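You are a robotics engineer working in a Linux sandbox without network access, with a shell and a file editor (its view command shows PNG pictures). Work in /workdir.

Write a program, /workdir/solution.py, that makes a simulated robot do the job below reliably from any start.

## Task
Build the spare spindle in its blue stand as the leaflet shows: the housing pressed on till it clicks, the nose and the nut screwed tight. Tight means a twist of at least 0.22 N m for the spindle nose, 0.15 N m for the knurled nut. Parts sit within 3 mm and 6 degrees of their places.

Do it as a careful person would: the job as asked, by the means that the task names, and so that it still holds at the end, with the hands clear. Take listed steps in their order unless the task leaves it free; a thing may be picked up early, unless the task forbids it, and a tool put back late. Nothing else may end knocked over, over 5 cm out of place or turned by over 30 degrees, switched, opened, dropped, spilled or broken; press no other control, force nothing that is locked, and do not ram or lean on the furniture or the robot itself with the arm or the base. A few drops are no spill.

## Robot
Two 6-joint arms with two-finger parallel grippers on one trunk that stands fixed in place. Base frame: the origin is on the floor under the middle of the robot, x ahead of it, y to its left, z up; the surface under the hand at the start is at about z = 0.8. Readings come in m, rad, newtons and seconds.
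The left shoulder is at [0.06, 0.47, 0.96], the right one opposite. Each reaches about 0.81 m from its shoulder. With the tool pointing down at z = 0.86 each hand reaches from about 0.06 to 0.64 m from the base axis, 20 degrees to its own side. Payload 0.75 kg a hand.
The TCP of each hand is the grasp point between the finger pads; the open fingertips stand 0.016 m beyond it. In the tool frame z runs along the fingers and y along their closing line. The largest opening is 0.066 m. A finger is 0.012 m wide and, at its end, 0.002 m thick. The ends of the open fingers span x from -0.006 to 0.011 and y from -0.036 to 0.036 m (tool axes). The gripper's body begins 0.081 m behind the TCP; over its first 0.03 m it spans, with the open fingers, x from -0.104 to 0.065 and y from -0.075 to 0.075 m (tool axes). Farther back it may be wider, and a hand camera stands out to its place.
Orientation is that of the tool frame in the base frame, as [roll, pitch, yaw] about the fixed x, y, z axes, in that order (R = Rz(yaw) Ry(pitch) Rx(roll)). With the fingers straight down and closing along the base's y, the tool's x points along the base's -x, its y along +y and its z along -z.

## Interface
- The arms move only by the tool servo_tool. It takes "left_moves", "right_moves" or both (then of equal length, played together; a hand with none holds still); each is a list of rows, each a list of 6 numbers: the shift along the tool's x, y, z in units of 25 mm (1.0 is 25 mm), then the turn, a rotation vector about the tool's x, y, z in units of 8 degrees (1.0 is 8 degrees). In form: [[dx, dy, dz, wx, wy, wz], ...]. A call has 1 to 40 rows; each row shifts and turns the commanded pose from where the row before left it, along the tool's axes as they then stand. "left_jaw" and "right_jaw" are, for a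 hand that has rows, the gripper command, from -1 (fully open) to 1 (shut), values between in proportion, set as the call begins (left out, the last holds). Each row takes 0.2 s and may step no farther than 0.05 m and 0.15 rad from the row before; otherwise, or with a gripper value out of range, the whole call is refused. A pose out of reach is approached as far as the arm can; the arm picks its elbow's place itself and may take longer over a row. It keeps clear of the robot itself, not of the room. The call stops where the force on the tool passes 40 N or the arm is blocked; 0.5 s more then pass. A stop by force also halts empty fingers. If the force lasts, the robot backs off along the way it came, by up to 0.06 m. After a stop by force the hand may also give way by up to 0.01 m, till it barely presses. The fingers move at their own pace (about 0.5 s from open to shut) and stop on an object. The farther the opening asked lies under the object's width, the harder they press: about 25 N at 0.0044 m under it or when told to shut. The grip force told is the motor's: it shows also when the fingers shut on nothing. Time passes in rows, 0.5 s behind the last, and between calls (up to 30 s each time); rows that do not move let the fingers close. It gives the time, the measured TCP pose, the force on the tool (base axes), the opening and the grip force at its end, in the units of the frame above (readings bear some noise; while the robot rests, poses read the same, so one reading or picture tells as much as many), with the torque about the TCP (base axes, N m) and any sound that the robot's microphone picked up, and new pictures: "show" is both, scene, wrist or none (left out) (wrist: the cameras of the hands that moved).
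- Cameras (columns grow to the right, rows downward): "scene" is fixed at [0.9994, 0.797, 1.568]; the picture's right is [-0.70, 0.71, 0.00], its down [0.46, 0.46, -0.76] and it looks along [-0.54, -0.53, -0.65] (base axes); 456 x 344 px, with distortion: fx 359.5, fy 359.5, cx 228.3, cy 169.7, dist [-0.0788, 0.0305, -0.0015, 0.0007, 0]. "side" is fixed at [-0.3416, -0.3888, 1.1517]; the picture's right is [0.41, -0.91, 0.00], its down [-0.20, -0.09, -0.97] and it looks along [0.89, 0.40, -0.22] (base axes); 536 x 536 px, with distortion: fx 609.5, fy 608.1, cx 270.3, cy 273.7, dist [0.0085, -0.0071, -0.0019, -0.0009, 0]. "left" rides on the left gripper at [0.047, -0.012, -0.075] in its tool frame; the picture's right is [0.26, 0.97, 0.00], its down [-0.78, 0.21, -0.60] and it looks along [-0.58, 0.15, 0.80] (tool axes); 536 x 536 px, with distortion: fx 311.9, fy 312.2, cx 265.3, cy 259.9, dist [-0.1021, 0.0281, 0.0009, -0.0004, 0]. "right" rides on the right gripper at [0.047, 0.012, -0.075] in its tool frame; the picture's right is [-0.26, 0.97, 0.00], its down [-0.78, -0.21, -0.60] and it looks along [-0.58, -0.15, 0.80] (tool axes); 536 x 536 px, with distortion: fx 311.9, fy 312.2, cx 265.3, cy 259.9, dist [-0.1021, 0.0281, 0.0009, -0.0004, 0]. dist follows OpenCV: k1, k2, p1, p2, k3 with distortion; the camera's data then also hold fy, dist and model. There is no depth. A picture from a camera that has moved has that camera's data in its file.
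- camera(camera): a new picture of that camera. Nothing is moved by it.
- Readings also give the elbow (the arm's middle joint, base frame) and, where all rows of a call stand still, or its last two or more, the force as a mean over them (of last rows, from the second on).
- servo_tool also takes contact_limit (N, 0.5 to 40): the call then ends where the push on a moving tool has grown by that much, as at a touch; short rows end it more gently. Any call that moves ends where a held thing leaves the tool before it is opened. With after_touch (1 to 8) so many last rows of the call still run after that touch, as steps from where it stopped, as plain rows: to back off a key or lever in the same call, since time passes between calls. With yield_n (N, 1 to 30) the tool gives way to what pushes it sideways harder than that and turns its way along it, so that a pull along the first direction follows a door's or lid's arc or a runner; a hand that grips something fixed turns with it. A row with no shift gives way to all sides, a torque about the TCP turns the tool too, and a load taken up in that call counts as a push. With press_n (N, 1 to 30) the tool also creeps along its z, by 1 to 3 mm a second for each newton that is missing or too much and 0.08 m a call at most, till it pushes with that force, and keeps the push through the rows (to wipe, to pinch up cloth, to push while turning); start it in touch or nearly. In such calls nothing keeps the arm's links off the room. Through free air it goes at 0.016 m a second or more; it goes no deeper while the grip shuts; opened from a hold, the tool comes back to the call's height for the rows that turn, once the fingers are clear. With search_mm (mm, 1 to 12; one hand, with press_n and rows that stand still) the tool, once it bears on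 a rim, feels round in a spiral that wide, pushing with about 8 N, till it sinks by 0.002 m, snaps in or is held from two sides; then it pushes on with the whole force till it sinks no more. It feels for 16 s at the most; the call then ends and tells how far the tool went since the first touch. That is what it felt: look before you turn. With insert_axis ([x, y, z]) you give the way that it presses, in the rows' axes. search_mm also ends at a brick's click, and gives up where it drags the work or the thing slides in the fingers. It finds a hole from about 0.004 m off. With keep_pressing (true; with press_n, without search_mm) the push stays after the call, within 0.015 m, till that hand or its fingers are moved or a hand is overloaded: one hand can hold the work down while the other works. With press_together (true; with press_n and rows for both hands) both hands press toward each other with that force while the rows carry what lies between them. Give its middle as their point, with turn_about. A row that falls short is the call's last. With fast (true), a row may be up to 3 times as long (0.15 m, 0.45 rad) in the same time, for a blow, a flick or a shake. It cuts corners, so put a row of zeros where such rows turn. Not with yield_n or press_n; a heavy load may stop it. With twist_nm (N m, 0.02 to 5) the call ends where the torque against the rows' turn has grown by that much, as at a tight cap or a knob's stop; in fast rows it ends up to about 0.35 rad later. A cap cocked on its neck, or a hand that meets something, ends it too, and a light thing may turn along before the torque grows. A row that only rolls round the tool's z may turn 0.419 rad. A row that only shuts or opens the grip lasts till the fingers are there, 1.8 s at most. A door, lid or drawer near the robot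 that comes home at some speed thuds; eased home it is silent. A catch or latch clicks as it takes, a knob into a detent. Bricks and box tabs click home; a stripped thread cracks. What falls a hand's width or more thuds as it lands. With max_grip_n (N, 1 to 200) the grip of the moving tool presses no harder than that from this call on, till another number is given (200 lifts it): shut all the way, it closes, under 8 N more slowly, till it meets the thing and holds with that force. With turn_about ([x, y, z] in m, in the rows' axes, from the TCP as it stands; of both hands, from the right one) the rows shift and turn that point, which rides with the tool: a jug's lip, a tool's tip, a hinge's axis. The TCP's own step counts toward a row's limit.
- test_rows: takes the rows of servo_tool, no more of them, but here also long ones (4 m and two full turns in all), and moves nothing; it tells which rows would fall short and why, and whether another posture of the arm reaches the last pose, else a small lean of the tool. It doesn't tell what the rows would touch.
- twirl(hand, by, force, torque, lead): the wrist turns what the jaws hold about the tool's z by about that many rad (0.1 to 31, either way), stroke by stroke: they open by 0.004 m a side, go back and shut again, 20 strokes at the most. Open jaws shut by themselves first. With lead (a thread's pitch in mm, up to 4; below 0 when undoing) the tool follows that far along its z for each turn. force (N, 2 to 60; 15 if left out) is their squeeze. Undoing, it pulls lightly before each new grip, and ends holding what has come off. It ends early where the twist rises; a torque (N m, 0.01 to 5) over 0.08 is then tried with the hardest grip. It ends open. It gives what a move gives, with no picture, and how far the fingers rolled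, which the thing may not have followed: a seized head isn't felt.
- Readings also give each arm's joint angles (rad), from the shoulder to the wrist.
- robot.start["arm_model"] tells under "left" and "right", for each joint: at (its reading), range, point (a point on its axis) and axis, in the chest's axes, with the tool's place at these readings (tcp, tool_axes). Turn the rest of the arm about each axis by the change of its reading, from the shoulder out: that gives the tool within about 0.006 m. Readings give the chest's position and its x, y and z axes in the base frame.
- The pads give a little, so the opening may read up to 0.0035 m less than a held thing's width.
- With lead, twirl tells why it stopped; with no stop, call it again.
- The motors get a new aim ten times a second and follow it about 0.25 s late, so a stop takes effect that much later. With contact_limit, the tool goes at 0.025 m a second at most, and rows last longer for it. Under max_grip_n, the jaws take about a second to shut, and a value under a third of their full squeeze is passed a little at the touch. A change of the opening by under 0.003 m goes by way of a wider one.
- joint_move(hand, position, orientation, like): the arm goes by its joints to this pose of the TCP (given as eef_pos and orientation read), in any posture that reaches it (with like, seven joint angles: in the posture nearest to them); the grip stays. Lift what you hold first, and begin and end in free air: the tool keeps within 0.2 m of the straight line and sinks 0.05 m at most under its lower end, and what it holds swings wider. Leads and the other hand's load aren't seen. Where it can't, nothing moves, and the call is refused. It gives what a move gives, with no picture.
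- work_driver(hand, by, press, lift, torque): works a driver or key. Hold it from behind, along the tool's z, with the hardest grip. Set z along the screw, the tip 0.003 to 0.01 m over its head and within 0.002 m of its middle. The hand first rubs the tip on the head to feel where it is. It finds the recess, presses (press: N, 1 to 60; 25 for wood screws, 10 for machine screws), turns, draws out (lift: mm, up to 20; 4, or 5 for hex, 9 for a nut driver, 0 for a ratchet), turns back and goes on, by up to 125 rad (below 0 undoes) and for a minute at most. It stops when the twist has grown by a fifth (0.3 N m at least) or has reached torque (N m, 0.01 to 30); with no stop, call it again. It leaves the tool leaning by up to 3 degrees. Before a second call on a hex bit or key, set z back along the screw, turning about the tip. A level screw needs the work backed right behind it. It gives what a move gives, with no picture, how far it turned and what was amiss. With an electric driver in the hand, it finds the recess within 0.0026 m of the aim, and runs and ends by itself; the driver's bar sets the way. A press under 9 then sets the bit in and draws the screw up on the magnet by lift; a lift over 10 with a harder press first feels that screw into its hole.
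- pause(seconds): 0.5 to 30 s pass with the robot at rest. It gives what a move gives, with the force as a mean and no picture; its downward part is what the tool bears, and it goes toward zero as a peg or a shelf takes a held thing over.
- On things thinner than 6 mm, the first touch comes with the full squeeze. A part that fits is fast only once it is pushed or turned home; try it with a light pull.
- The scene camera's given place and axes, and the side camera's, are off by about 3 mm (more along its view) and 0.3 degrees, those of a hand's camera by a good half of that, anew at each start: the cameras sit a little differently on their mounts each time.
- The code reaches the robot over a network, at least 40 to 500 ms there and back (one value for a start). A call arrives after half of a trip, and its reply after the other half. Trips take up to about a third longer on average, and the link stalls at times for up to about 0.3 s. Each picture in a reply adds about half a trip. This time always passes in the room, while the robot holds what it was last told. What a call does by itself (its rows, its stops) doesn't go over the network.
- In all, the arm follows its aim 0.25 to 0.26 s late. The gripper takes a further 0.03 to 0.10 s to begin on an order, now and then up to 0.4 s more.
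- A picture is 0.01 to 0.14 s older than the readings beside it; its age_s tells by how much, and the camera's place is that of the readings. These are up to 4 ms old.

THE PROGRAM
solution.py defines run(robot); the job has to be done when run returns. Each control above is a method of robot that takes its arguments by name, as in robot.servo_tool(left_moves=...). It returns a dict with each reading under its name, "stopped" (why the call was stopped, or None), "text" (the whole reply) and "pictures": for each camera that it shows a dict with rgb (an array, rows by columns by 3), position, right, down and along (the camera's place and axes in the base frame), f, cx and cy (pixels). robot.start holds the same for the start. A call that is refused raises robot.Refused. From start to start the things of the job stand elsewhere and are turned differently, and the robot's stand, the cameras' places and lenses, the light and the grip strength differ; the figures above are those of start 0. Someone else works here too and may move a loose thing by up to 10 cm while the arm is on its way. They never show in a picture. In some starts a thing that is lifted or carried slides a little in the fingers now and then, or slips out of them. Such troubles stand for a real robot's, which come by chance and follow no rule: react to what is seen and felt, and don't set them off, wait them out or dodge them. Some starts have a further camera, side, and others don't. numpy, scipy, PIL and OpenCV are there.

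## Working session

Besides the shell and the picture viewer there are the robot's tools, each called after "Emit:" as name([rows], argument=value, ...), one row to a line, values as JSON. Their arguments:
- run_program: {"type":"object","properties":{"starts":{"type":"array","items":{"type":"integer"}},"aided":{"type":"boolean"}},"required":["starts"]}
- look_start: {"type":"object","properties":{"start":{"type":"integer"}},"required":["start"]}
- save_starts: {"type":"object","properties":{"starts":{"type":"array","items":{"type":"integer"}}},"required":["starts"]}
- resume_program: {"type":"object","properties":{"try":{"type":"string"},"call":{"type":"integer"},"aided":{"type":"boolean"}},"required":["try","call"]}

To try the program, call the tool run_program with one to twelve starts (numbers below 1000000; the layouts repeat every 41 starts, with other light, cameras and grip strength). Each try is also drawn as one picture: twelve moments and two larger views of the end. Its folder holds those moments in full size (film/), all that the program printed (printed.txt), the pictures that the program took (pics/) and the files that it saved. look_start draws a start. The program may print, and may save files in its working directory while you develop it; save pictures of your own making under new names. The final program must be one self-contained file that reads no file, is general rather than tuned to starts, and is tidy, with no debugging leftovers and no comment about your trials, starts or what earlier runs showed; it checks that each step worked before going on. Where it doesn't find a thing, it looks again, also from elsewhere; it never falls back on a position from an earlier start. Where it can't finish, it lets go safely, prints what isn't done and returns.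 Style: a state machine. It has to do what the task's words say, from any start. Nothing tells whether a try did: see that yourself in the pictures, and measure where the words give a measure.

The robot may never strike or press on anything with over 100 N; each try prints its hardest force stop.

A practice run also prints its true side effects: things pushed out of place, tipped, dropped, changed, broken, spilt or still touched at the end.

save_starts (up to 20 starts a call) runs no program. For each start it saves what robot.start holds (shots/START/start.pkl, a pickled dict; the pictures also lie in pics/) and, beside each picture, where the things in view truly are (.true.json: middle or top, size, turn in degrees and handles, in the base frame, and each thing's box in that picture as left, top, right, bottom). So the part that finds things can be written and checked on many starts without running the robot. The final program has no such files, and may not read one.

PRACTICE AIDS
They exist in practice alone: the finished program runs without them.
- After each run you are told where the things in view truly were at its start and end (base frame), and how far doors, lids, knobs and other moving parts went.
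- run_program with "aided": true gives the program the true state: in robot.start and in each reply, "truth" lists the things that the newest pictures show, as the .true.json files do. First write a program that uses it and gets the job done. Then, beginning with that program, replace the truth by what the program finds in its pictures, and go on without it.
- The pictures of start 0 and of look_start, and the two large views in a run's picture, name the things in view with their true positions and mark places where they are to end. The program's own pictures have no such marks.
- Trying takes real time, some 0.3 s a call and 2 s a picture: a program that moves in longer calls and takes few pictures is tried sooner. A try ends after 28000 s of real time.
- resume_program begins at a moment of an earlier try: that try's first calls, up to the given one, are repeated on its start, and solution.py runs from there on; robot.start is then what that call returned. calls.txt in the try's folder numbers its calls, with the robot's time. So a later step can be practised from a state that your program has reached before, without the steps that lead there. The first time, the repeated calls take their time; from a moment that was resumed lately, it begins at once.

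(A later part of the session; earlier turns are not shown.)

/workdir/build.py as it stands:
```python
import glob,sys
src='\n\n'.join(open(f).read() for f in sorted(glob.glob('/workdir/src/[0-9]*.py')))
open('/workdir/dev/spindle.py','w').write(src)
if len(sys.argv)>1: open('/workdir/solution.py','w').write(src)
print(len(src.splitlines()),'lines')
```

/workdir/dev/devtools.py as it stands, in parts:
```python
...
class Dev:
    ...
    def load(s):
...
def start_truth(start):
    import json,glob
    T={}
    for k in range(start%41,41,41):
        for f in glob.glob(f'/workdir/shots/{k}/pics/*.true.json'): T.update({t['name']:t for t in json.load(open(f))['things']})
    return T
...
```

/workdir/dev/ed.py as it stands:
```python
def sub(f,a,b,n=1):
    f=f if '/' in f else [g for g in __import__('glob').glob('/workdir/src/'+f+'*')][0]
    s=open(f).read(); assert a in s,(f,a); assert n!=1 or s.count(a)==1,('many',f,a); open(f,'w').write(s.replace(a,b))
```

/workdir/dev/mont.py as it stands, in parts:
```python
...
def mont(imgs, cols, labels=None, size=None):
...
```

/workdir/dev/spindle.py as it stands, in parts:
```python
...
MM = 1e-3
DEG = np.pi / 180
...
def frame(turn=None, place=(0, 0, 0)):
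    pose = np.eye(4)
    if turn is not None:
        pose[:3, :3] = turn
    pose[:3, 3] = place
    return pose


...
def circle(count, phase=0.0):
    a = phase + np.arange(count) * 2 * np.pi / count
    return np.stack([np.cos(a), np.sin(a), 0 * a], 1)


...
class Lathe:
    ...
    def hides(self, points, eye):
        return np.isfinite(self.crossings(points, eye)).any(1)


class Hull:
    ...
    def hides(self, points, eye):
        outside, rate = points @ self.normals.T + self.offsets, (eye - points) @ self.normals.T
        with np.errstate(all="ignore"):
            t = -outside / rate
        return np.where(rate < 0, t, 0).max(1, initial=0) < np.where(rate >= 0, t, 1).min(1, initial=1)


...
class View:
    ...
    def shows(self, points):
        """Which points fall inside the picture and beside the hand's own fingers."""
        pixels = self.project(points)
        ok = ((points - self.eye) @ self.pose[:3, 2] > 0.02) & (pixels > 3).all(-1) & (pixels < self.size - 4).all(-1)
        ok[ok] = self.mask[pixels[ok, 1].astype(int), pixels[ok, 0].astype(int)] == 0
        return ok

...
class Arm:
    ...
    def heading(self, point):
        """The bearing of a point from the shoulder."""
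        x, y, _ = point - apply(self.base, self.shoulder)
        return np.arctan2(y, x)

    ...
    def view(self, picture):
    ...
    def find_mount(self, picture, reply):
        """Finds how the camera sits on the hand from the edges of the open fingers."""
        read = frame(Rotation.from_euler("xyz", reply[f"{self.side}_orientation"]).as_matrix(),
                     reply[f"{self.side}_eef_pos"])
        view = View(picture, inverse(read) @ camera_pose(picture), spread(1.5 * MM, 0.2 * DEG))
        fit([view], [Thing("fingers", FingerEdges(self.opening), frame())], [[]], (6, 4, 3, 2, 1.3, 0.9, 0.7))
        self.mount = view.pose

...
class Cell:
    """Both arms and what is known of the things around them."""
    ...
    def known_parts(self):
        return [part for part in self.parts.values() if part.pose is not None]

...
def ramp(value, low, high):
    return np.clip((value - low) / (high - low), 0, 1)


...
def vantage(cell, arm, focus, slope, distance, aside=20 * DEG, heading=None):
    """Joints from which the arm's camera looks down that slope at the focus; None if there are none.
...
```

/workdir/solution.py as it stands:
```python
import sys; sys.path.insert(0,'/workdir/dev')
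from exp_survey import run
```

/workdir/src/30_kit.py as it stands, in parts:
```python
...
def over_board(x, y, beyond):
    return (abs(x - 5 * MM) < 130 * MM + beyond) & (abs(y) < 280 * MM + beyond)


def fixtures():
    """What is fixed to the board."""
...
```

View /workdir/v/a.png

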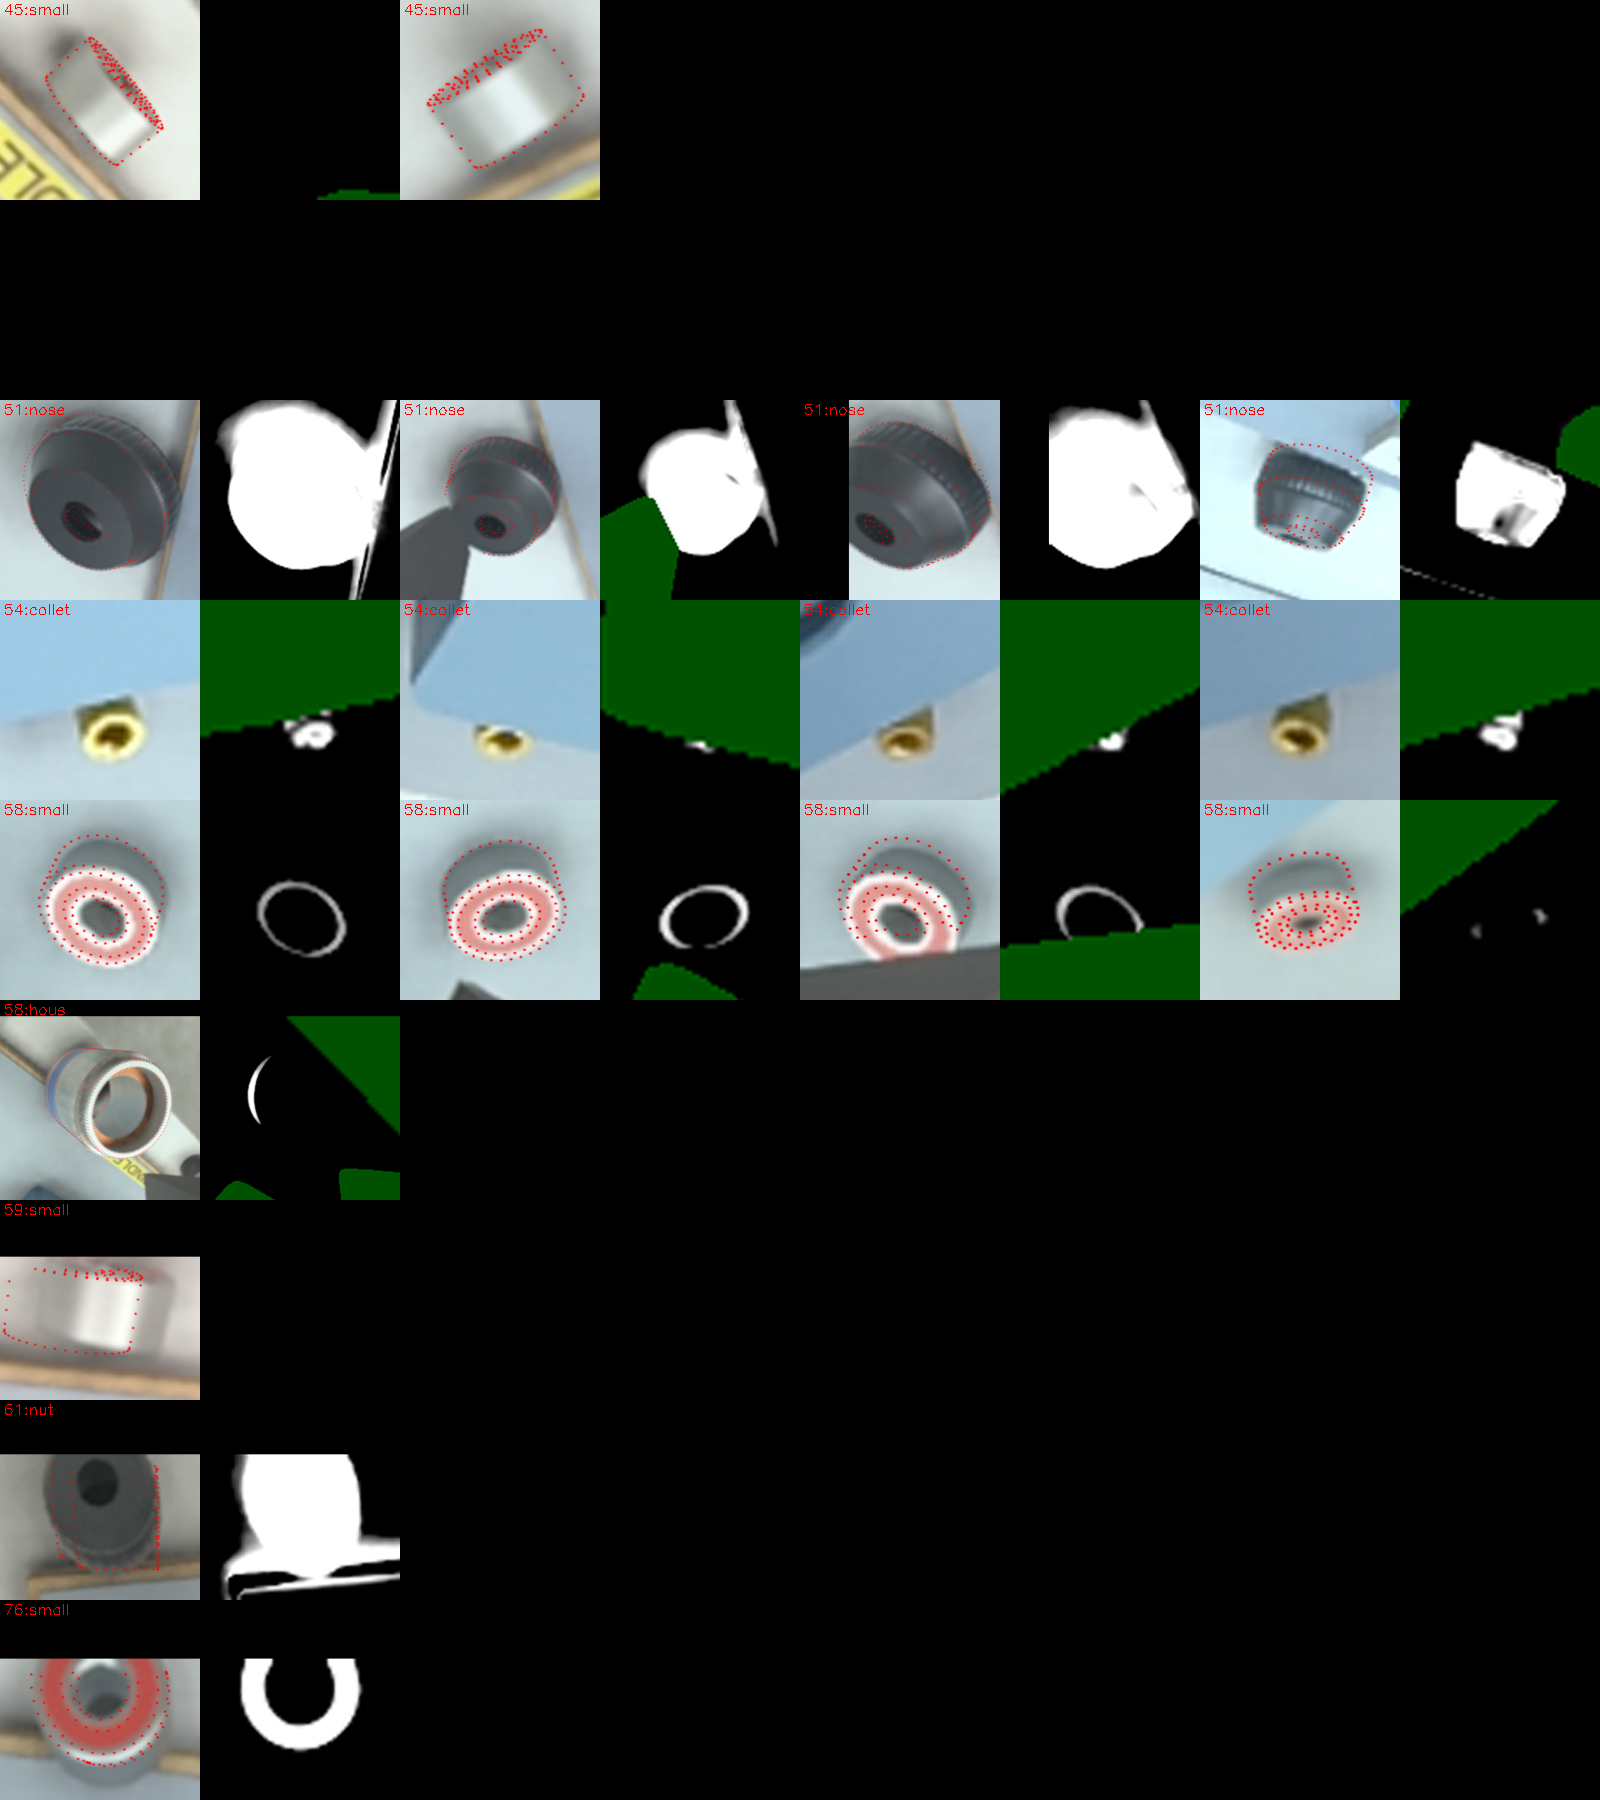

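```bash
cd /workdir; python - <<'E'
import sys; sys.path.insert(0,'dev')
from ed import sub
sub('66','ramp(1 - np.maximum(g, b) / r, 0.25, 0.42) * ramp((g - b) / r, 0.2, 0.1)','ramp(1 - np.maximum(g, b) / r, 0.14, 0.3) * ramp((g - b) / (abs(r - b) + 0.01), 0.35, 0.2)')
sub('66','np.sin(tilt * DEG) * 0.9','np.sin(tilt * DEG) * 1.5')
E
python build.py; cat dev/t22.py | head -30; cat > dev/t44.py <<'E'
import sys; sys.path.insert(0,'/workdir/dev')
from exp_survey import *
class R: pass
SURVEY=(((-20,90),60,0.30,0.5),((60,40),68,0.27,0.0),((-120,50),50,0.26,0.6),((-125,230),50,0.26,0.5),((-40,300),60,0.27,0.5),((40,230),60,0.27,-0.2))
ims=[]
for k in (0,3,4,13,20,21):
    r=R(); r.start=pickle.load(open(f'/workdir/shots/{k}/start.pkl','rb')); c=Cell(r); T=start_truth(k); S=np.r_[T['spindle build stand']['centre'][:2],0.81]
    c.parts['rotor'].pose=frame(None,(0.08,0.225,0.002))
    for a in c.arms: a.find_mount(r.start['pictures'][a.side],r.start); a.base=frame(None,-S); a.q=a.parked
    x,y=np.meshgrid(np.arange(-0.16,0.16,0.005),np.arange(-0.36,0.36,0.005),indexing='ij'); P=np.stack([x,y,np.where(over_board(x,y,0),0.008,-0.002)],-1).reshape(-1,3); n=np.zeros(len(P)); info=[]
    for a in c.arms:
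        for (fx,fy),slope,dist,turn in SURVEY:
            f=np.array([fx,fy*a.sign,0])*MM; q=vantage(c,a,f,slope*DEG,dist,aside=14*DEG,heading=a.heading(f)+turn*a.sign)
            if q is None: info.append('None'); continue
            a.q=q; v=a.view(r.start['pictures'][a.side]); a.q=a.parked; info.append(str((v.eye*1e3).round().astype(int)))
            ok=np.all([v.shows(P+o) for o in circle(6)*0.018],0)&(np.linalg.norm(P-v.eye,axis=1)<0.4)
            for t in c.fixtures[3:]+c.known_parts(): ok[ok]=~t.hides(P[ok],v.eye)
            n+=ok
    print(k,*info)
    ims.append(cv2.applyColorMap((np.clip(n,0,5)*50).astype(np.uint8).reshape(x.shape)[::-1,::-1],cv2.COLORMAP_HOT))
cv2.imwrite('v/a.png',mont(ims,3,size=(432,195)))
E
rm -f v/a.png; python dev/t44.py
```

```text
1469 lines
from devtools import *
class R: pass
def offline(s):
    r=R(); r.start=pickle.load(open(f'/workdir/shots/{s}/start.pkl','rb')); c=Cell(r); T=start_truth(s); S=np.r_[T['spindle build stand']['centre'][:2],0.81]
    for a in c.arms: a.base=frame(None,-S); a.q=a.parked.copy(); a.find_mount(r.start['pictures'][a.side],r.start)
    for n,p in c.parts.items():
        if n in T: p.pose=truth_pose(T[n],p,S)
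    return c
if __name__=='__main__':
    c=offline(0); a=c.arms[1]; f=np.array((0,-0.06,0)); q=vantage(c,a,f,55*DEG,0.3); print(q,a.tool_at(q)[:3,3])
    for t in np.linspace(0,1,8):
        qq=a.parked+(q-a.parked)*t; sp=a.spheres(qq)
        print(round(c.clearance(a,qq,c.cloud(a))*1e3),[round((h.distance(sp[:,:3])-sp[:,3]).min()*1e3) for h in c.furniture])
0 [-169  119  259] [-27  97 249] [-278  108  198] [-289  266  198] [-175  280  233] [-145  249  235] [-170 -115  259] [-29 -95 249] [-279 -105  198] [-291 -260  198] [-174 -273  233] [ -61 -253  249]
3 [-172   80  259] [-65  96 233] [-288   59  198] [-291  205  198] [-165  245  233] [-144  256  235] [-172  -96  259] [ -83 -128  212] [-287  -74  198] [-293 -231  198] [-173 -265  233] [ -93 -261  233]
4 [-165  135  259] [-41 133 233] [-273  120  198] [-282  292  198] [-177  308  233] [-168  292  207] [-172  -92  259] [-35 -82 249] [-285  -85  198] [-292 -213  198] [-160 -235  233] [ -89 -275  233]
13 [-150  168  259] [-74 169 235] [-276  114  198] [-284  286  198] [-177  309  233] [-136  334  259] [-170  -67  259] [-40 -69 249] [-288  -54  198] [-283 -171  198] [-148 -215  233] [ -95 -256  233]
20 [-172   77  259] [-38  75 249] [-288   59  198] [-290  196  198] [-160  235  233] [-146  245  235] [-171 -113  259] [ -74 -141  212] [-283  -94  198] [-291 -257  198] [-176 -284  233] [ -96 -242  233]
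21 [-158  154  259] [-72 144 212] [-282   97  198] [-290  262  198] [-177  289  233] [-144  258  235] [-171  -72  259] [-39 -72 249] [-288  -54  198] [-288 -187  198] [-157 -229  233] [ -92 -267  233]
```

View /workdir/v/a.png

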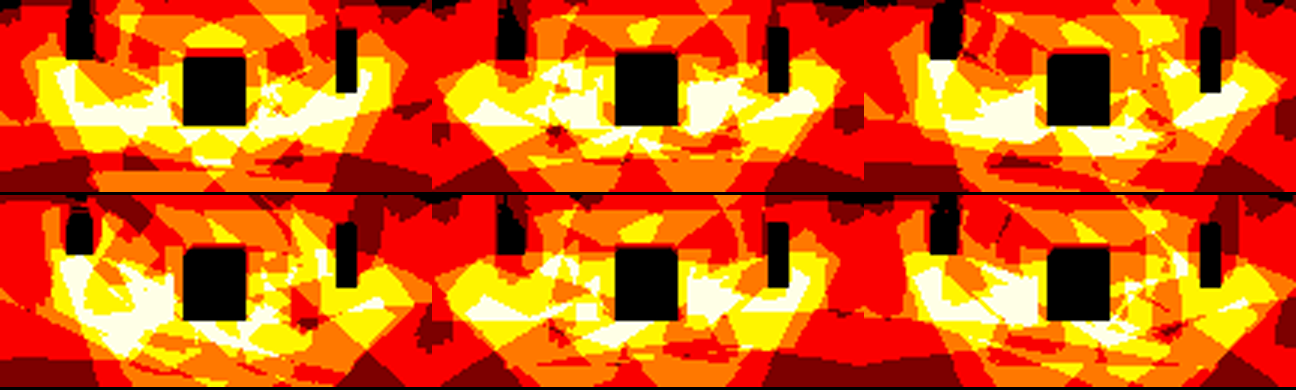

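```bash
cd /workdir; cat dev/exp_screw.py | cut -c1-330; grep -l "spindle nose" runs/*/notes.txt
```

```text
import sys; sys.path.insert(0,'/workdir/dev')
from exp_all import *
def yaws(d,names,cam):
    T={t['name']:t for t in d.robot.camera(camera=cam).get('truth',[])}
    d.p('TRUTH',' | '.join(f"{n.split()[-1]} {(np.array(T[n]['centre'])-d.S-d.cell.parts[n].shape.middle)*1e3} t{T[n]['tilt']} y{T[n]['yaw']}" for n in names if n in T))
def arc(arm,part,lean,h0,h1,z0,z1,centre):
    n=1+int(abs(h1-h0)/(10*DEG)); path=[arm.q]
    for s in np.arange(1,n+1)/n:
        path.append(arm.joints_for(leaning(np.r_[centre[:2],z0+(z1-z0)*s+part.grip],h0+(h1-h0)*s,lean),path[-1]))
    return path[1:]
def heading_of(tool): return np.arctan2(-tool[0,1],tool[1,1])
def test(robot):
    d=Dev(robot); st=d.load(); c=d.cell; arm=[a for a in c.arms if a.held][0]; part=arm.held; o=c.other(arm)
    names=['spindle nose','motor housing','rear cover','rotor']
    c.ease(arm,UP*5*MM); h=heading_of(arm.tool); mid=arm.heading(UP*0); lean=25*DEG; d.p('heading',h/DEG,mid/DEG); z=0.114
    def rep(w): d.p(w,round(heading_of(arm.tool)/DEG,1),'pinch',apply(arm.tool,PINCH)*1e3,'F',arm.force,'T',arm.torque,'lag',(arm.lag()*1e3).round(0),round(arm.opening*1e3,1),*snd(d.robot.last))
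    yaws(d,names,o.side); rep('start'); held=part; arm.held=None
    for k in range(4):
        for h1 in np.arange(h-25*DEG,mid-55*DEG,-25*DEG):
            c.follow({arm:arc(arm,part,lean,h,h1,z,z,np.zeros(3))},pace=0.4,push=(0,0,-3,0,0,0),free=False); h=h1; rep('turn')
        yaws(d,names,o.side)
        z=apply(arm.tool,PINCH)[2]-part.grip
        c.follow({arm:[arm.q]},free=False); c.set_jaw(arm,0.066); rep('open')
        h1=mid+50*DEG; c.follow({arm:arc(arm,part,lean,h,h1,z,z,np.zeros(3))},pace=0.6); h=h1; rep('back')
        c.nudge(arm,PINCH,UP*(z+part.grip)); c.set_jaw(arm,0); rep('shut')
        yaws(d,names,o.side)
def test2(robot):
    d=Dev(robot); st=d.load(); c=d.cell; arm=[a for a in c.arms if a.held][0]; part=arm.held; o=c.other(arm)
    names=['spindle nose','motor housing','rear cover','rotor']
    c.ease(arm,UP*5*MM); h=heading_of(arm.tool); mid=arm.heading(UP*0); lean=25*DEG; z=0.114
    c.park(o)
    def rep(w): d.p(w,round(heading_of(arm.tool)/DEG,1),'pinch',apply(arm.tool,PINCH)*1e3,'F',arm.force,'T',arm.torque,'lag',(arm.lag()*1e3).round(0),round(arm.opening*1e3,1),*snd(d.robot.last))
    rep('start'); arm.held=None
    for k in range(9):
        h1=mid-55*DEG
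        c.follow({arm:arc(arm,part,lean,h,h1,z,z,np.zeros(3))},pace=0.5,push=(0,0,-6,0,0,0),free=False); h=h1; rep('turn')
        c.follow({arm:[arm.q]},free=False); c.set_jaw(arm,0.066)
        yaws(d,names,'scene')
        h1=mid+55*DEG; c.follow({arm:arc(arm,part,lean,h,h1,z,z,np.zeros(3))},pace=0.8); h=h1
        c.nudge(arm,PINCH,UP*(z+part.grip)); c.set_jaw(arm,0); rep('shut'); z=apply(arm.tool,PINCH)[2]-part.grip
        z=min(z,0.114)
        if k in (3,6): d.save('screwing')
def test3(robot):
    d=Dev(robot); st=d.load(); c=d.cell; arm=c.arms[1]; part=c.parts['spindle nose']; o=c.other(arm)
    names=['spindle nose','motor housing','rear cover','rotor']
    h=heading_of(arm.tool); mid=arm.heading(UP*0); lean=25*DEG; z=0.112
    def rep(w): d.p(w,round(heading_of(arm.tool)/DEG,1),'pinch',apply(arm.tool,PINCH)*1e3,'F',arm.force,'T',arm.torque,'lag',(arm.lag()*1e3).round(0),round(arm.opening*1e3,1),*snd(d.robot.last),d.robot.last['time_s'])
    for k in range(7):
        for h1 in (mid,mid-65*DEG):
            c.follow({arm:arc(arm,part,lean,h,h1,z,z,np.zeros(3))},pace=1.5,push=(0,0,-2,0,0,0),free=False); h=h1; rep('turn')
        c.follow({arm:[arm.q]},free=False); c.set_jaw(arm,0.066,1)
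        yaws(d,names,'scene'); z=max(z-0.0007,0.108)
        h1=mid+65*DEG; c.follow({arm:arc(arm,part,lean,h,h1,z,z,np.zeros(3))},pace=2); h=h1; rep('back')
        c.set_jaw(arm,0,1); rep('shut')
        if k in (2,3,4,): d.save('screwing')
def wiggle(c,arm,r):
    centre=arm.aim; rows=[]
    for p in list(circle(8)*r)+[np.array([r,0,0]),np.zeros(3)]: rows+=arm.rows_to(shifted(centre,p))
    return c.servo({arm:rows})
def test4(robot):
    d=Dev(robot); st=d.load(); c=d.cell; arm=c.arms[1]; part=arm.held; o=c.other(arm)
    def rep(w): d.p(w,part.place*1e3,part.axis[:2]*57.3,'F',arm.force,'T',arm.torque,*snd(d.robot.last))
    c.ease(arm,UP*7*MM); rep('eased'); part.entry=0.207
    for k in range(3):
        z=part.place[2]
        for r in (1.5,3,4.5):
            wiggle(c,arm,r*MM); rep(f'wiggle {r}')
            if part.place[2]<z-1.2*MM: break
        else: break
        owed=sink(d,arm,part); look(d,[arm,o],[part],'on'); d.truth([part.name,'long trimming burr'],[arm.side])
        c.ease(arm,UP*(owed-4*MM)); rep('eased')
        if part.place[2]<0.185: break
    d.save('nut on thread')
def extra(r): return [l for l in r['text'].split('\n') if ':' not in l or not any(w in l for w in('left_','right_','chest','time_s','allow'))]
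def test5(robot):
    d=Dev(robot); st=d.load(); c=d.cell; arm=c.arms[1]; part=arm.held; o=c.other(arm)
    def rep(w): d.p(w,part.place*1e3,part.axis[:2]*57.3,'F',arm.force,'T',arm.torque,'lag',twist_between(arm.forward(arm.q),arm.aim)*1e3,extra(d.robot.last),d.robot.last['time_s'])
    c.ease(arm,UP*7*MM); rep('eased'); part.entry=0.207
    for k in range(2):
        down=[float(x) for x in -arm.tool[2,:3]]
        c.servo({arm:[[0.]*6]*3},press_n=6,search_mm=3,insert_axis=down); rep('search')
        c.servo({arm:[[0.]*6]*3}); rep('rest')
        look(d,[arm,o],[part],'on'); d.truth([part.name,'long trimming burr'],[arm.side])
        if part.place[2]<0.185: break
    d.save('nut on thread')
def spin_truth(d,names,cam):
    T={t['name']:t for t in d.robot.camera(camera=cam).get('truth',[])}
    return ' | '.join(f"{n.split()[-1]} {(np.array(T[n]['centre'])-d.S-d.cell.parts[n].shape.middle)*1e3} t{T[n]['tilt']} y{T[n]['yaw']}" for n in names if n in T)
def test6(robot):
    d=Dev(robot); st=d.load(); c=d.cell; arm=c.arms[1]; part=arm.held; o=c.other(arm)
    names=['knurled nut','rotor','long trimming burr','motor housing']
    def rep(w,a=arm): d.p(w,round(heading_of(a.tool)/DEG,1),'pinch',apply(a.tool,PINCH)*1e3,'F',a.force,'T',a.torque,'open',round(a.opening*1e3,1),'grip',d.robot.last[a.side+'_grip_force'],extra(d.robot.last),d.robot.last['time_s'])
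    d.p('lag',arm.lag()*1e3,arm.band(arm.q)*1e3)
    arm.held=None; c.set_jaw(arm,wide_opening(part)); rep('open')
    t=arm.tool; back=-unit(t[:3,2]*(1,1,0)); c.slide(arm,shifted(t,back*50*MM+UP*45*MM),pace=0.4); d.p('lag',arm.lag()*1e3,arm.band(arm.q)*1e3)
    part.pose=frame(None,UP*part.seat)
    holder,turner,tool,lean,first,last=plan_screwing(c,part,c.parts['rotor'],0.163); d.p(holder.side,lean/DEG,first/DEG,last/DEG)
    c.park(turner)
    spindle=[c.parts[n] for n in ('motor housing','spindle nose','dust ring','knurled nut')]
    steady(c,holder,tool,spindle); rep('held',holder); d.p(spin_truth(d,names,holder.side))
    point=UP*(part.seat+part.grip); turner.jaw=part.width+12*MM
    mid=(first+last)/2
    c.travel(turner,turner.joints_for(shifted(backed_off(leaning(point,mid,lean),30*MM),UP*0.01)))
    v=c.views(turner); d.note('turner',v,part,c.calibrate(v,spindle))
    c.slide(turner,leaning(point,mid,lean),pace=0.3); rep('there')
    v=c.views(turner); d.note('turner',v,part,c.measure(v,spindle))
    d.save('ready',(tool,lean,first,last))
    stroke(c,turner,point,lean,mid,first,0); rep('back')
    for k in range(12):
        turner.jaw=0; stroke(c,turner,point,lean,first,last,6,free=False,max_grip_n=8); rep('turn'); rep('   holder',holder)
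        d.p(spin_truth(d,names,turner.side))
        turner.jaw=part.width+12*MM; stroke(c,turner,point,lean,last,first,2); rep('back')
        if k in(5,8,11): d.save('ready',(tool,lean,first,last))
def test7(robot):
    d=Dev(robot); st=d.load(); c=d.cell; arm=turner=c.arms[1]; part=c.parts['knurled nut']; holder=c.other(arm)
    names=['knurled nut','rotor','motor housing']
    def rep(w,a=arm): d.p(w,round(heading_of(a.tool)/DEG,1),'pinch',apply(a.tool,PINCH)*1e3,'F',a.force,'T',a.torque,'roll',round(a.torque@a.forward(a.q)[:3,2],3),'lag5',round(a.lag()[5]*10.4,3),'open',round(a.opening*1e3,1),'grip',d.robot.last[a.side+'_grip_force'],'hT',holder.torque[2],extra(d.robot.last),d.robot.last['time_s'
    c.set_jaw(holder,0.03,1); rep('holder',holder); c.nudge(holder,PINCH,np.array([0,-0.003,0.161])); c.relax(holder); rep('holder',holder)
    point=UP*0.1875; lean=25*DEG; mid=arm.heading(UP); first=mid+55*DEG; last=mid-18*DEG
    c.slide(arm,leaning(point,first,lean),pace=0.6); rep('there')
    c.set_jaw(holder,0,1); rep('holder',holder); d.p(spin_truth(d,names,holder.side))
    for k,g in enumerate((16,16,16,16,24,200)):
        turner.jaw=0; m=(first+last)/2
        stroke(c,turner,point,lean,first,m,4,free=False,max_grip_n=g); rep('turn')
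        stroke(c,turner,point,lean,m,last,0,free=False); rep('turn')
        d.p(spin_truth(d,names,turner.side))
        turner.jaw=part.width+12*MM; stroke(c,turner,point,lean,last,first,2); rep('back')
    d.save('ready')
    turner.jaw=part.width+12*MM; stroke(c,turner,point,lean,first,last,0); rep('dry'); c.set_jaw(turner,0,1); h=last
    for k in range(7):
        stroke(c,turner,point,lean,h,h+3*DEG,0,free=False); h+=3*DEG; rep('undo')
        if k%3==0: d.p(spin_truth(d,names,turner.side))
def test8(robot):
    d=Dev(robot); st=d.load(); c=d.cell; arm=turner=c.arms[1]; part=c.parts['knurled nut']; holder=c.other(arm)
    names=['knurled nut','rotor']
    def rep(w,a=arm): d.p(w,round(heading_of(a.tool)/DEG,1),'pinch',apply(a.tool,PINCH)*1e3,'F',a.force,'T',a.torque,'roll',round(a.torque@a.forward(a.q)[:3,2],3),'lag5',round(a.lag()[5]*10.4,3),'open',round(a.opening*1e3,1),'hT',holder.torque,round(apply(holder.tool,PINCH)[2]*1e3,1),extra(d.robot.last),d.robot.last['time_s'])
    c.set_jaw(holder,0.03,1); c.nudge(holder,PINCH,np.array([0,-0.003,0.1605])); holder.jaw=0; c.relax(holder); rep('holder',holder)
    point=UP*0.187; lean=25*DEG; mid=arm.heading(UP); first=mid+60*DEG; last=mid-22*DEG
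    c.slide(arm,leaning(point,first,lean),pace=0.6); rep('there')
    for k in range(12):
        turner.jaw=0
        stroke(c,turner,point,lean,first,last,2,pace=1 if k%2 else 2,free=False,max_grip_n=200); rep('turn')
        d.p(spin_truth(d,names,turner.side))
        turner.jaw=part.width+16*MM; stroke(c,turner,point,lean,last,first,1,pace=2.5); rep('back')
    turner.jaw=part.width+12*MM; stroke(c,turner,point,lean,first,last,0); rep('dry'); c.set_jaw(turner,0,1); h=last
    for k in range(6):
        stroke(c,turner,point,lean,h,h+3*DEG,0,free=False); h+=3*DEG; rep('undo')
        if k%2: d.p(spin_truth(d,names,turner.side))
runs/024_start7/notes.txt
runs/039_start45/notes.txt
runs/039_start51/notes.txt
runs/039_start65/notes.txt
runs/039_start69/notes.txt
runs/039_start72/notes.txt
runs/039_start76/notes.txt
```

```bash
cd /workdir; grep -h -E "sink|TRUTH|#.*(down|left)|placing|lean [0-9]+$" runs/023_start7/notes.txt runs/024_start7/notes.txt runs/029_start7/notes.txt 2>/dev/null | sed -E 's/ lag \[.*\]//; s/ +/ /g' | cut -c1-120 | head -150
```

```text
[184] cooling fan left 1.12 lean 25
[197] TRUTH cooling fan [-121. 99. 46.] tilt 0 yaw -75.0 [46. 56.]
[201] placing 0.01 way [ 0.42 -0. -1. ] q [-1. 0.51 0.99 0.09 1.26 -0.04]
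[209] sink [0.58 0.31] 182.5 [ 0.27 -0.03] owed 0.0 F [ 1.8 -2. 2.5]
[210] sink [0.25 0.81] 179.6 [ 0.34 -0.12] owed 0.0 F [ 1.8 -2.9 1.6]
[211] sink [0.5 0.11] 171.8 [0.22 0.07] owed 0.0 F [ 1.3 -0.7 1.6]
[212] sink [-0.14 0.77] 159.7 [ 0.33 -0.12] owed 0.0 F [ 0.9 -2.5 2.9]
[213] sink [0.26 1.04] 150.3 [0.15 0.17] owed 0.0 F [ 0.6 -1. 2. ]
[214] sink [0.08 1.06] 139.2 [0.13 0.21] owed 0.0 F [ 1.7 -0.8 2.6]
[215] sink [0.2 1.3] 129.5 [0.13 0.21] owed 0.0 F [ 1.5 -0.9 3. ]
[216] sink [0.21 0.54] 120.9 [0.13 0.21] owed 0.0 F [ 0.7 -0.7 1.3]
[217] sink [0.42 0.02] 117.8 [0.13 0.21] owed 0.0 F [ 0.2 -0.2 3.3]
[218] sink [ 1.54 -0.74] 117.8 [-0.18 0.48] owed 2.0 F [ 1. -1.6 9.7]
[219] sink [ 1.89 -1.39] 117.7 [-0.32 0.67] owed 3.9 F [ 0.8 -1.2 9.9]
[220] sink [ 2.23 -1.61] 117.8 [-0.38 0.77] owed 5.9 F [-0.5 -0.3 9.9]
[221] #6 down cooling fan [ 1.08 -0.56 117.32] tilt [-0.4 0.3] stand:133/0.65 fan:239/0.70 stand:30/0.72 fan:67/0.68
[225] #7 left cooling fan [ -0.25 0.42 117.48] tilt [0. 0.2] stand:150/0.64 fan:237/0.71 rotor:135/0.72 stand:30/0.70 fa
[226] TRUTH cooling fan [ 1. 0. 117.] tilt 0 yaw -104.0 [117. 127.]
[226] TRUTH rotor [ 1. 0. 29.] tilt 0 yaw -171.0 [ 29. 185.]
[227] large bearing right inf lean 25
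[228] large bearing right 0.43 lean 25
[242] TRUTH large bearing [ 2. -124. 45.5] tilt 0 yaw -151.0 [45. 59.]
[246] placing 0.0 way [-0.15 0.39 -1. ] q [ 0.93 0.43 1.11 -0.04 1.19 0.02]
[254] sink [ 0.09 -0.22] 182.1 [ 0.23 -0.32] owed 0.0 F [1.5 1.7 1.4]
[255] sink [-0.48 -0.66] 177.8 [ 0.33 -0.19] owed 0.0 F [1.3 1.2 1.5]
[256] sink [-0.38 0.19] 168.4 [ 0.05 -0.47] owed 0.0 F [0. 0.1 2.3]
[257] sink [ 0.02 -0.64] 159.0 [ 0.04 -0.46] owed 0.0 F [-0.8 0.9 0.6]
[258] sink [-0.84 -0.88] 148.4 [ 0.16 -0.4 ] owed 0.0 F [ 0.2 -0.5 1.5]
[259] sink [-0.23 0.35] 137.9 [ 0.08 -0.33] owed 0.0 F [ 0.3 -0.6 1. ]
[260] sink [-0.28 0.07] 131.6 [ 0.08 -0.48] owed 0.0 F [ 0.2 -0.1 2.1]
[261] sink [0.19 0.02] 128.5 [ 0. -0.41] owed 0.0 F [-0.6 0.6 1.4]
[262] sink [0.36 0.15] 127.2 [-0.03 -0.53] owed 0.0 F [0.7 1. 3.3]
[263] sink [0.91 0.59] 127.1 [-0.11 -0.7 ] owed 1.9 F [-0.1 -0.2 5.5]
[264] sink [1.57 1.77] 127.1 [-0.46 -1.07] owed 3.9 F [ 1.4 0.7 10.1]
[265] sink [1.42 1.92] 127.2 [-0.42 -0.87] owed 6.1 F [-2.2 -5.3 3.3]
[266] sink [2.03 2.61] 127.2 [-0.6 -1.25] owed 8.0 F [ 0.4 -0.1 14.1]
[267] #6 down large bearing [ 1.35 2.28 126.77] tilt [0.9 1.1] stand:84/0.74 bearing:146/0.68 stand:15/0.66 bearing:64/0
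[271] #7 left large bearing [ 0.15 0.42 126.55] tilt [-0.1 0.7] stand:183/0.78 bearing:153/0.75 rotor:94/0.79 stand:16/0
[272] TRUTH large bearing [ 0. 0. 126.5] tilt 0 yaw -150.0 [127. 140.]
[272] TRUTH rotor [ 0. 0. 29.] tilt 0 yaw -170.0 [ 29. 185.]
[273] spindle nose right 0.36 lean 25
[286] TRUTH spindle nose [ 67. -128. 44.] tilt 0 yaw -90.0 [44. 80.]
[290] placing 0.0 way [-0.14 0.41 -1. ] q [ 0.92 0.45 1.03 -0.04 1.27 0.02]
[298] sink [-0.25 0.17] 182.9 [ 0.18 -0.08] owed 0.0 F [0.5 0.6 0.8]
[299] sink [-0.13 0.02] 180.0 [0.17 0.08] owed 0.0 F [0.7 1.3 0.6]
[300] sink [-0.61 0.09] 170.9 [ 0.09 -0.01] owed 0.0 F [0.5 1.8 1.2]
[301] sink [0.04 0.46] 161.9 [-0.01 -0.15] owed 0.0 F [0.8 0.4 1.4]
[302] sink [-0.03 0.01] 152.2 [-0.08 -0.23] owed 0.0 F [0.2 0.8 0.3]
[303] sink [1.78 0.45] 143.2 [-0.38 -0.94] owed 0.0 F [1.1 0.6 9.5]
[304] sink [ 1.49 -0.74] 134.7 [-0.11 -1.21] owed 0.0 F [ 1.7 -0.8 8.3]
[305] sink [ 1.8 -0.48] 128.1 [-0.31 -1.69] owed 0.0 F [ 1.4 -2.3 11.9]
[306] sink [0.12 0.13] 114.1 [-0.61 -0.8 ] owed 0.0 F [ 1.3 0.4 10.3]
[307] sink [0.8 0.87] 114.0 [-0.89 -1.23] owed 5.3 F [-1.1 -0.5 15.2] heard: pop
[308] sink [0.97 1. ] 114.0 [-1.04 -1.34] owed 7.3 F [ 0. -0.8 15.3]
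[309] sink [1.48 1.47] 114.0 [-1.22 -1.56] owed 9.3 F [-1.3 -0.2 16.7]
[312] TRUTH spindle nose [ 1. 1. 114.] tilt 0 yaw -80.0 [113. 150.]
[491] long trimming burr right 0.71 lean 25
[504] TRUTH long trimming burr [ 91. -221. 47.] tilt 0 yaw -90.0 [47. 97.]
[508] placing 0.0 way [-0.11 0.45 -1. ] q [ 0.92 0.47 0.89 -0.04 1.39 -0. ]
[516] sink [ 0.13 -0.02] 191.7 [0.36 0.24] owed 0.0 F [1.3 1.6 0. ]
[517] sink [0.19 0.26] 191.8 [0.3 0.15] owed 2.0 F [1.1 1.4 1.3]
[518] sink [0.42 0.36] 189.8 [0.3 0.15] owed 0.0 F [2.5 1.4 2.5]
[519] sink [-0.29 -0. ] 186.9 [0.44 0.33] owed 0.0 F [1.9 2. 2.1]
[520] sink [-0.47 -0.53] 176.3 [0.56 0.66] owed 0.0 F [2.3 3.8 1.2]
[521] sink [0.41 1.2 ] 174.9 [0.12 0.06] owed 6.1 F [2.1 4.7 8.4]
[522] sink [0.84 1.75] 174.9 [-0.01 -0.12] owed 8.2 F [ 2.9 2.7 10.3]
[523] sink [0.92 1.56] 174.9 [-0.18 -0.35] owed 10.1 F [ 2.2 3.3 11. ]
[524] #6 down long trimming burr [ -0.31 1.18 174.48] tilt [ 0.9 -0.1] stand:26/0.68 burr:72/0.62 stand:11/0.70 burr:54/
[528] #7 left long trimming burr [ -0.94 -0.91 178.05] tilt [ 0.1 -0.1] stand:82/0.74 burr:71/0.53 rotor:45/0.73 stand:1
[529] TRUTH long trimming burr [ 0. -1. 175.] tilt 0 yaw -38.0 [175. 225.]
[529] TRUTH rotor [ 0. -1. 29.] tilt 0 yaw 169.0 [ 29. 185.]
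[530] knurled nut right 1.15 lean 25
[543] TRUTH knurled nut [ 55. -271. 46.] tilt 0 yaw 179.0 [46. 69.]
[547] placing 0.0 way [-0.11 0.45 -1. ] q [ 0.92 0.46 0.93 -0.03 1.36 0. ]
[555] sink [0.13 0.59] 213.1 [0.33 0.11] owed 1.5 F [1.5 2.1 1.6]
[556] sink [0.05 0.69] 211.6 [0.33 0.1 ] owed 0.0 F [1.6 1.4 1.3]
[557] sink [0.47 0.2 ] 209.3 [0.38 0.35] owed 0.0 F [1. 2.7 1.9]
[558] sink [0.16 1.23] 206.8 [ 0.09 -0.22] owed 7.5 F [3.4 4.9 9.8]
[559] sink [-0.5 1.88] 206.9 [-0. -0.35] owed 9.6 F [2.6 2.6 7.8]
[560] sink [-0.51 2.07] 206.8 [-0.18 -0.58] owed 11.5 F [ 4. 4. 12.]
[563] TRUTH knurled nut [ -1. 2. 206.] tilt 1 yaw -110.0 [206. 228.]
```

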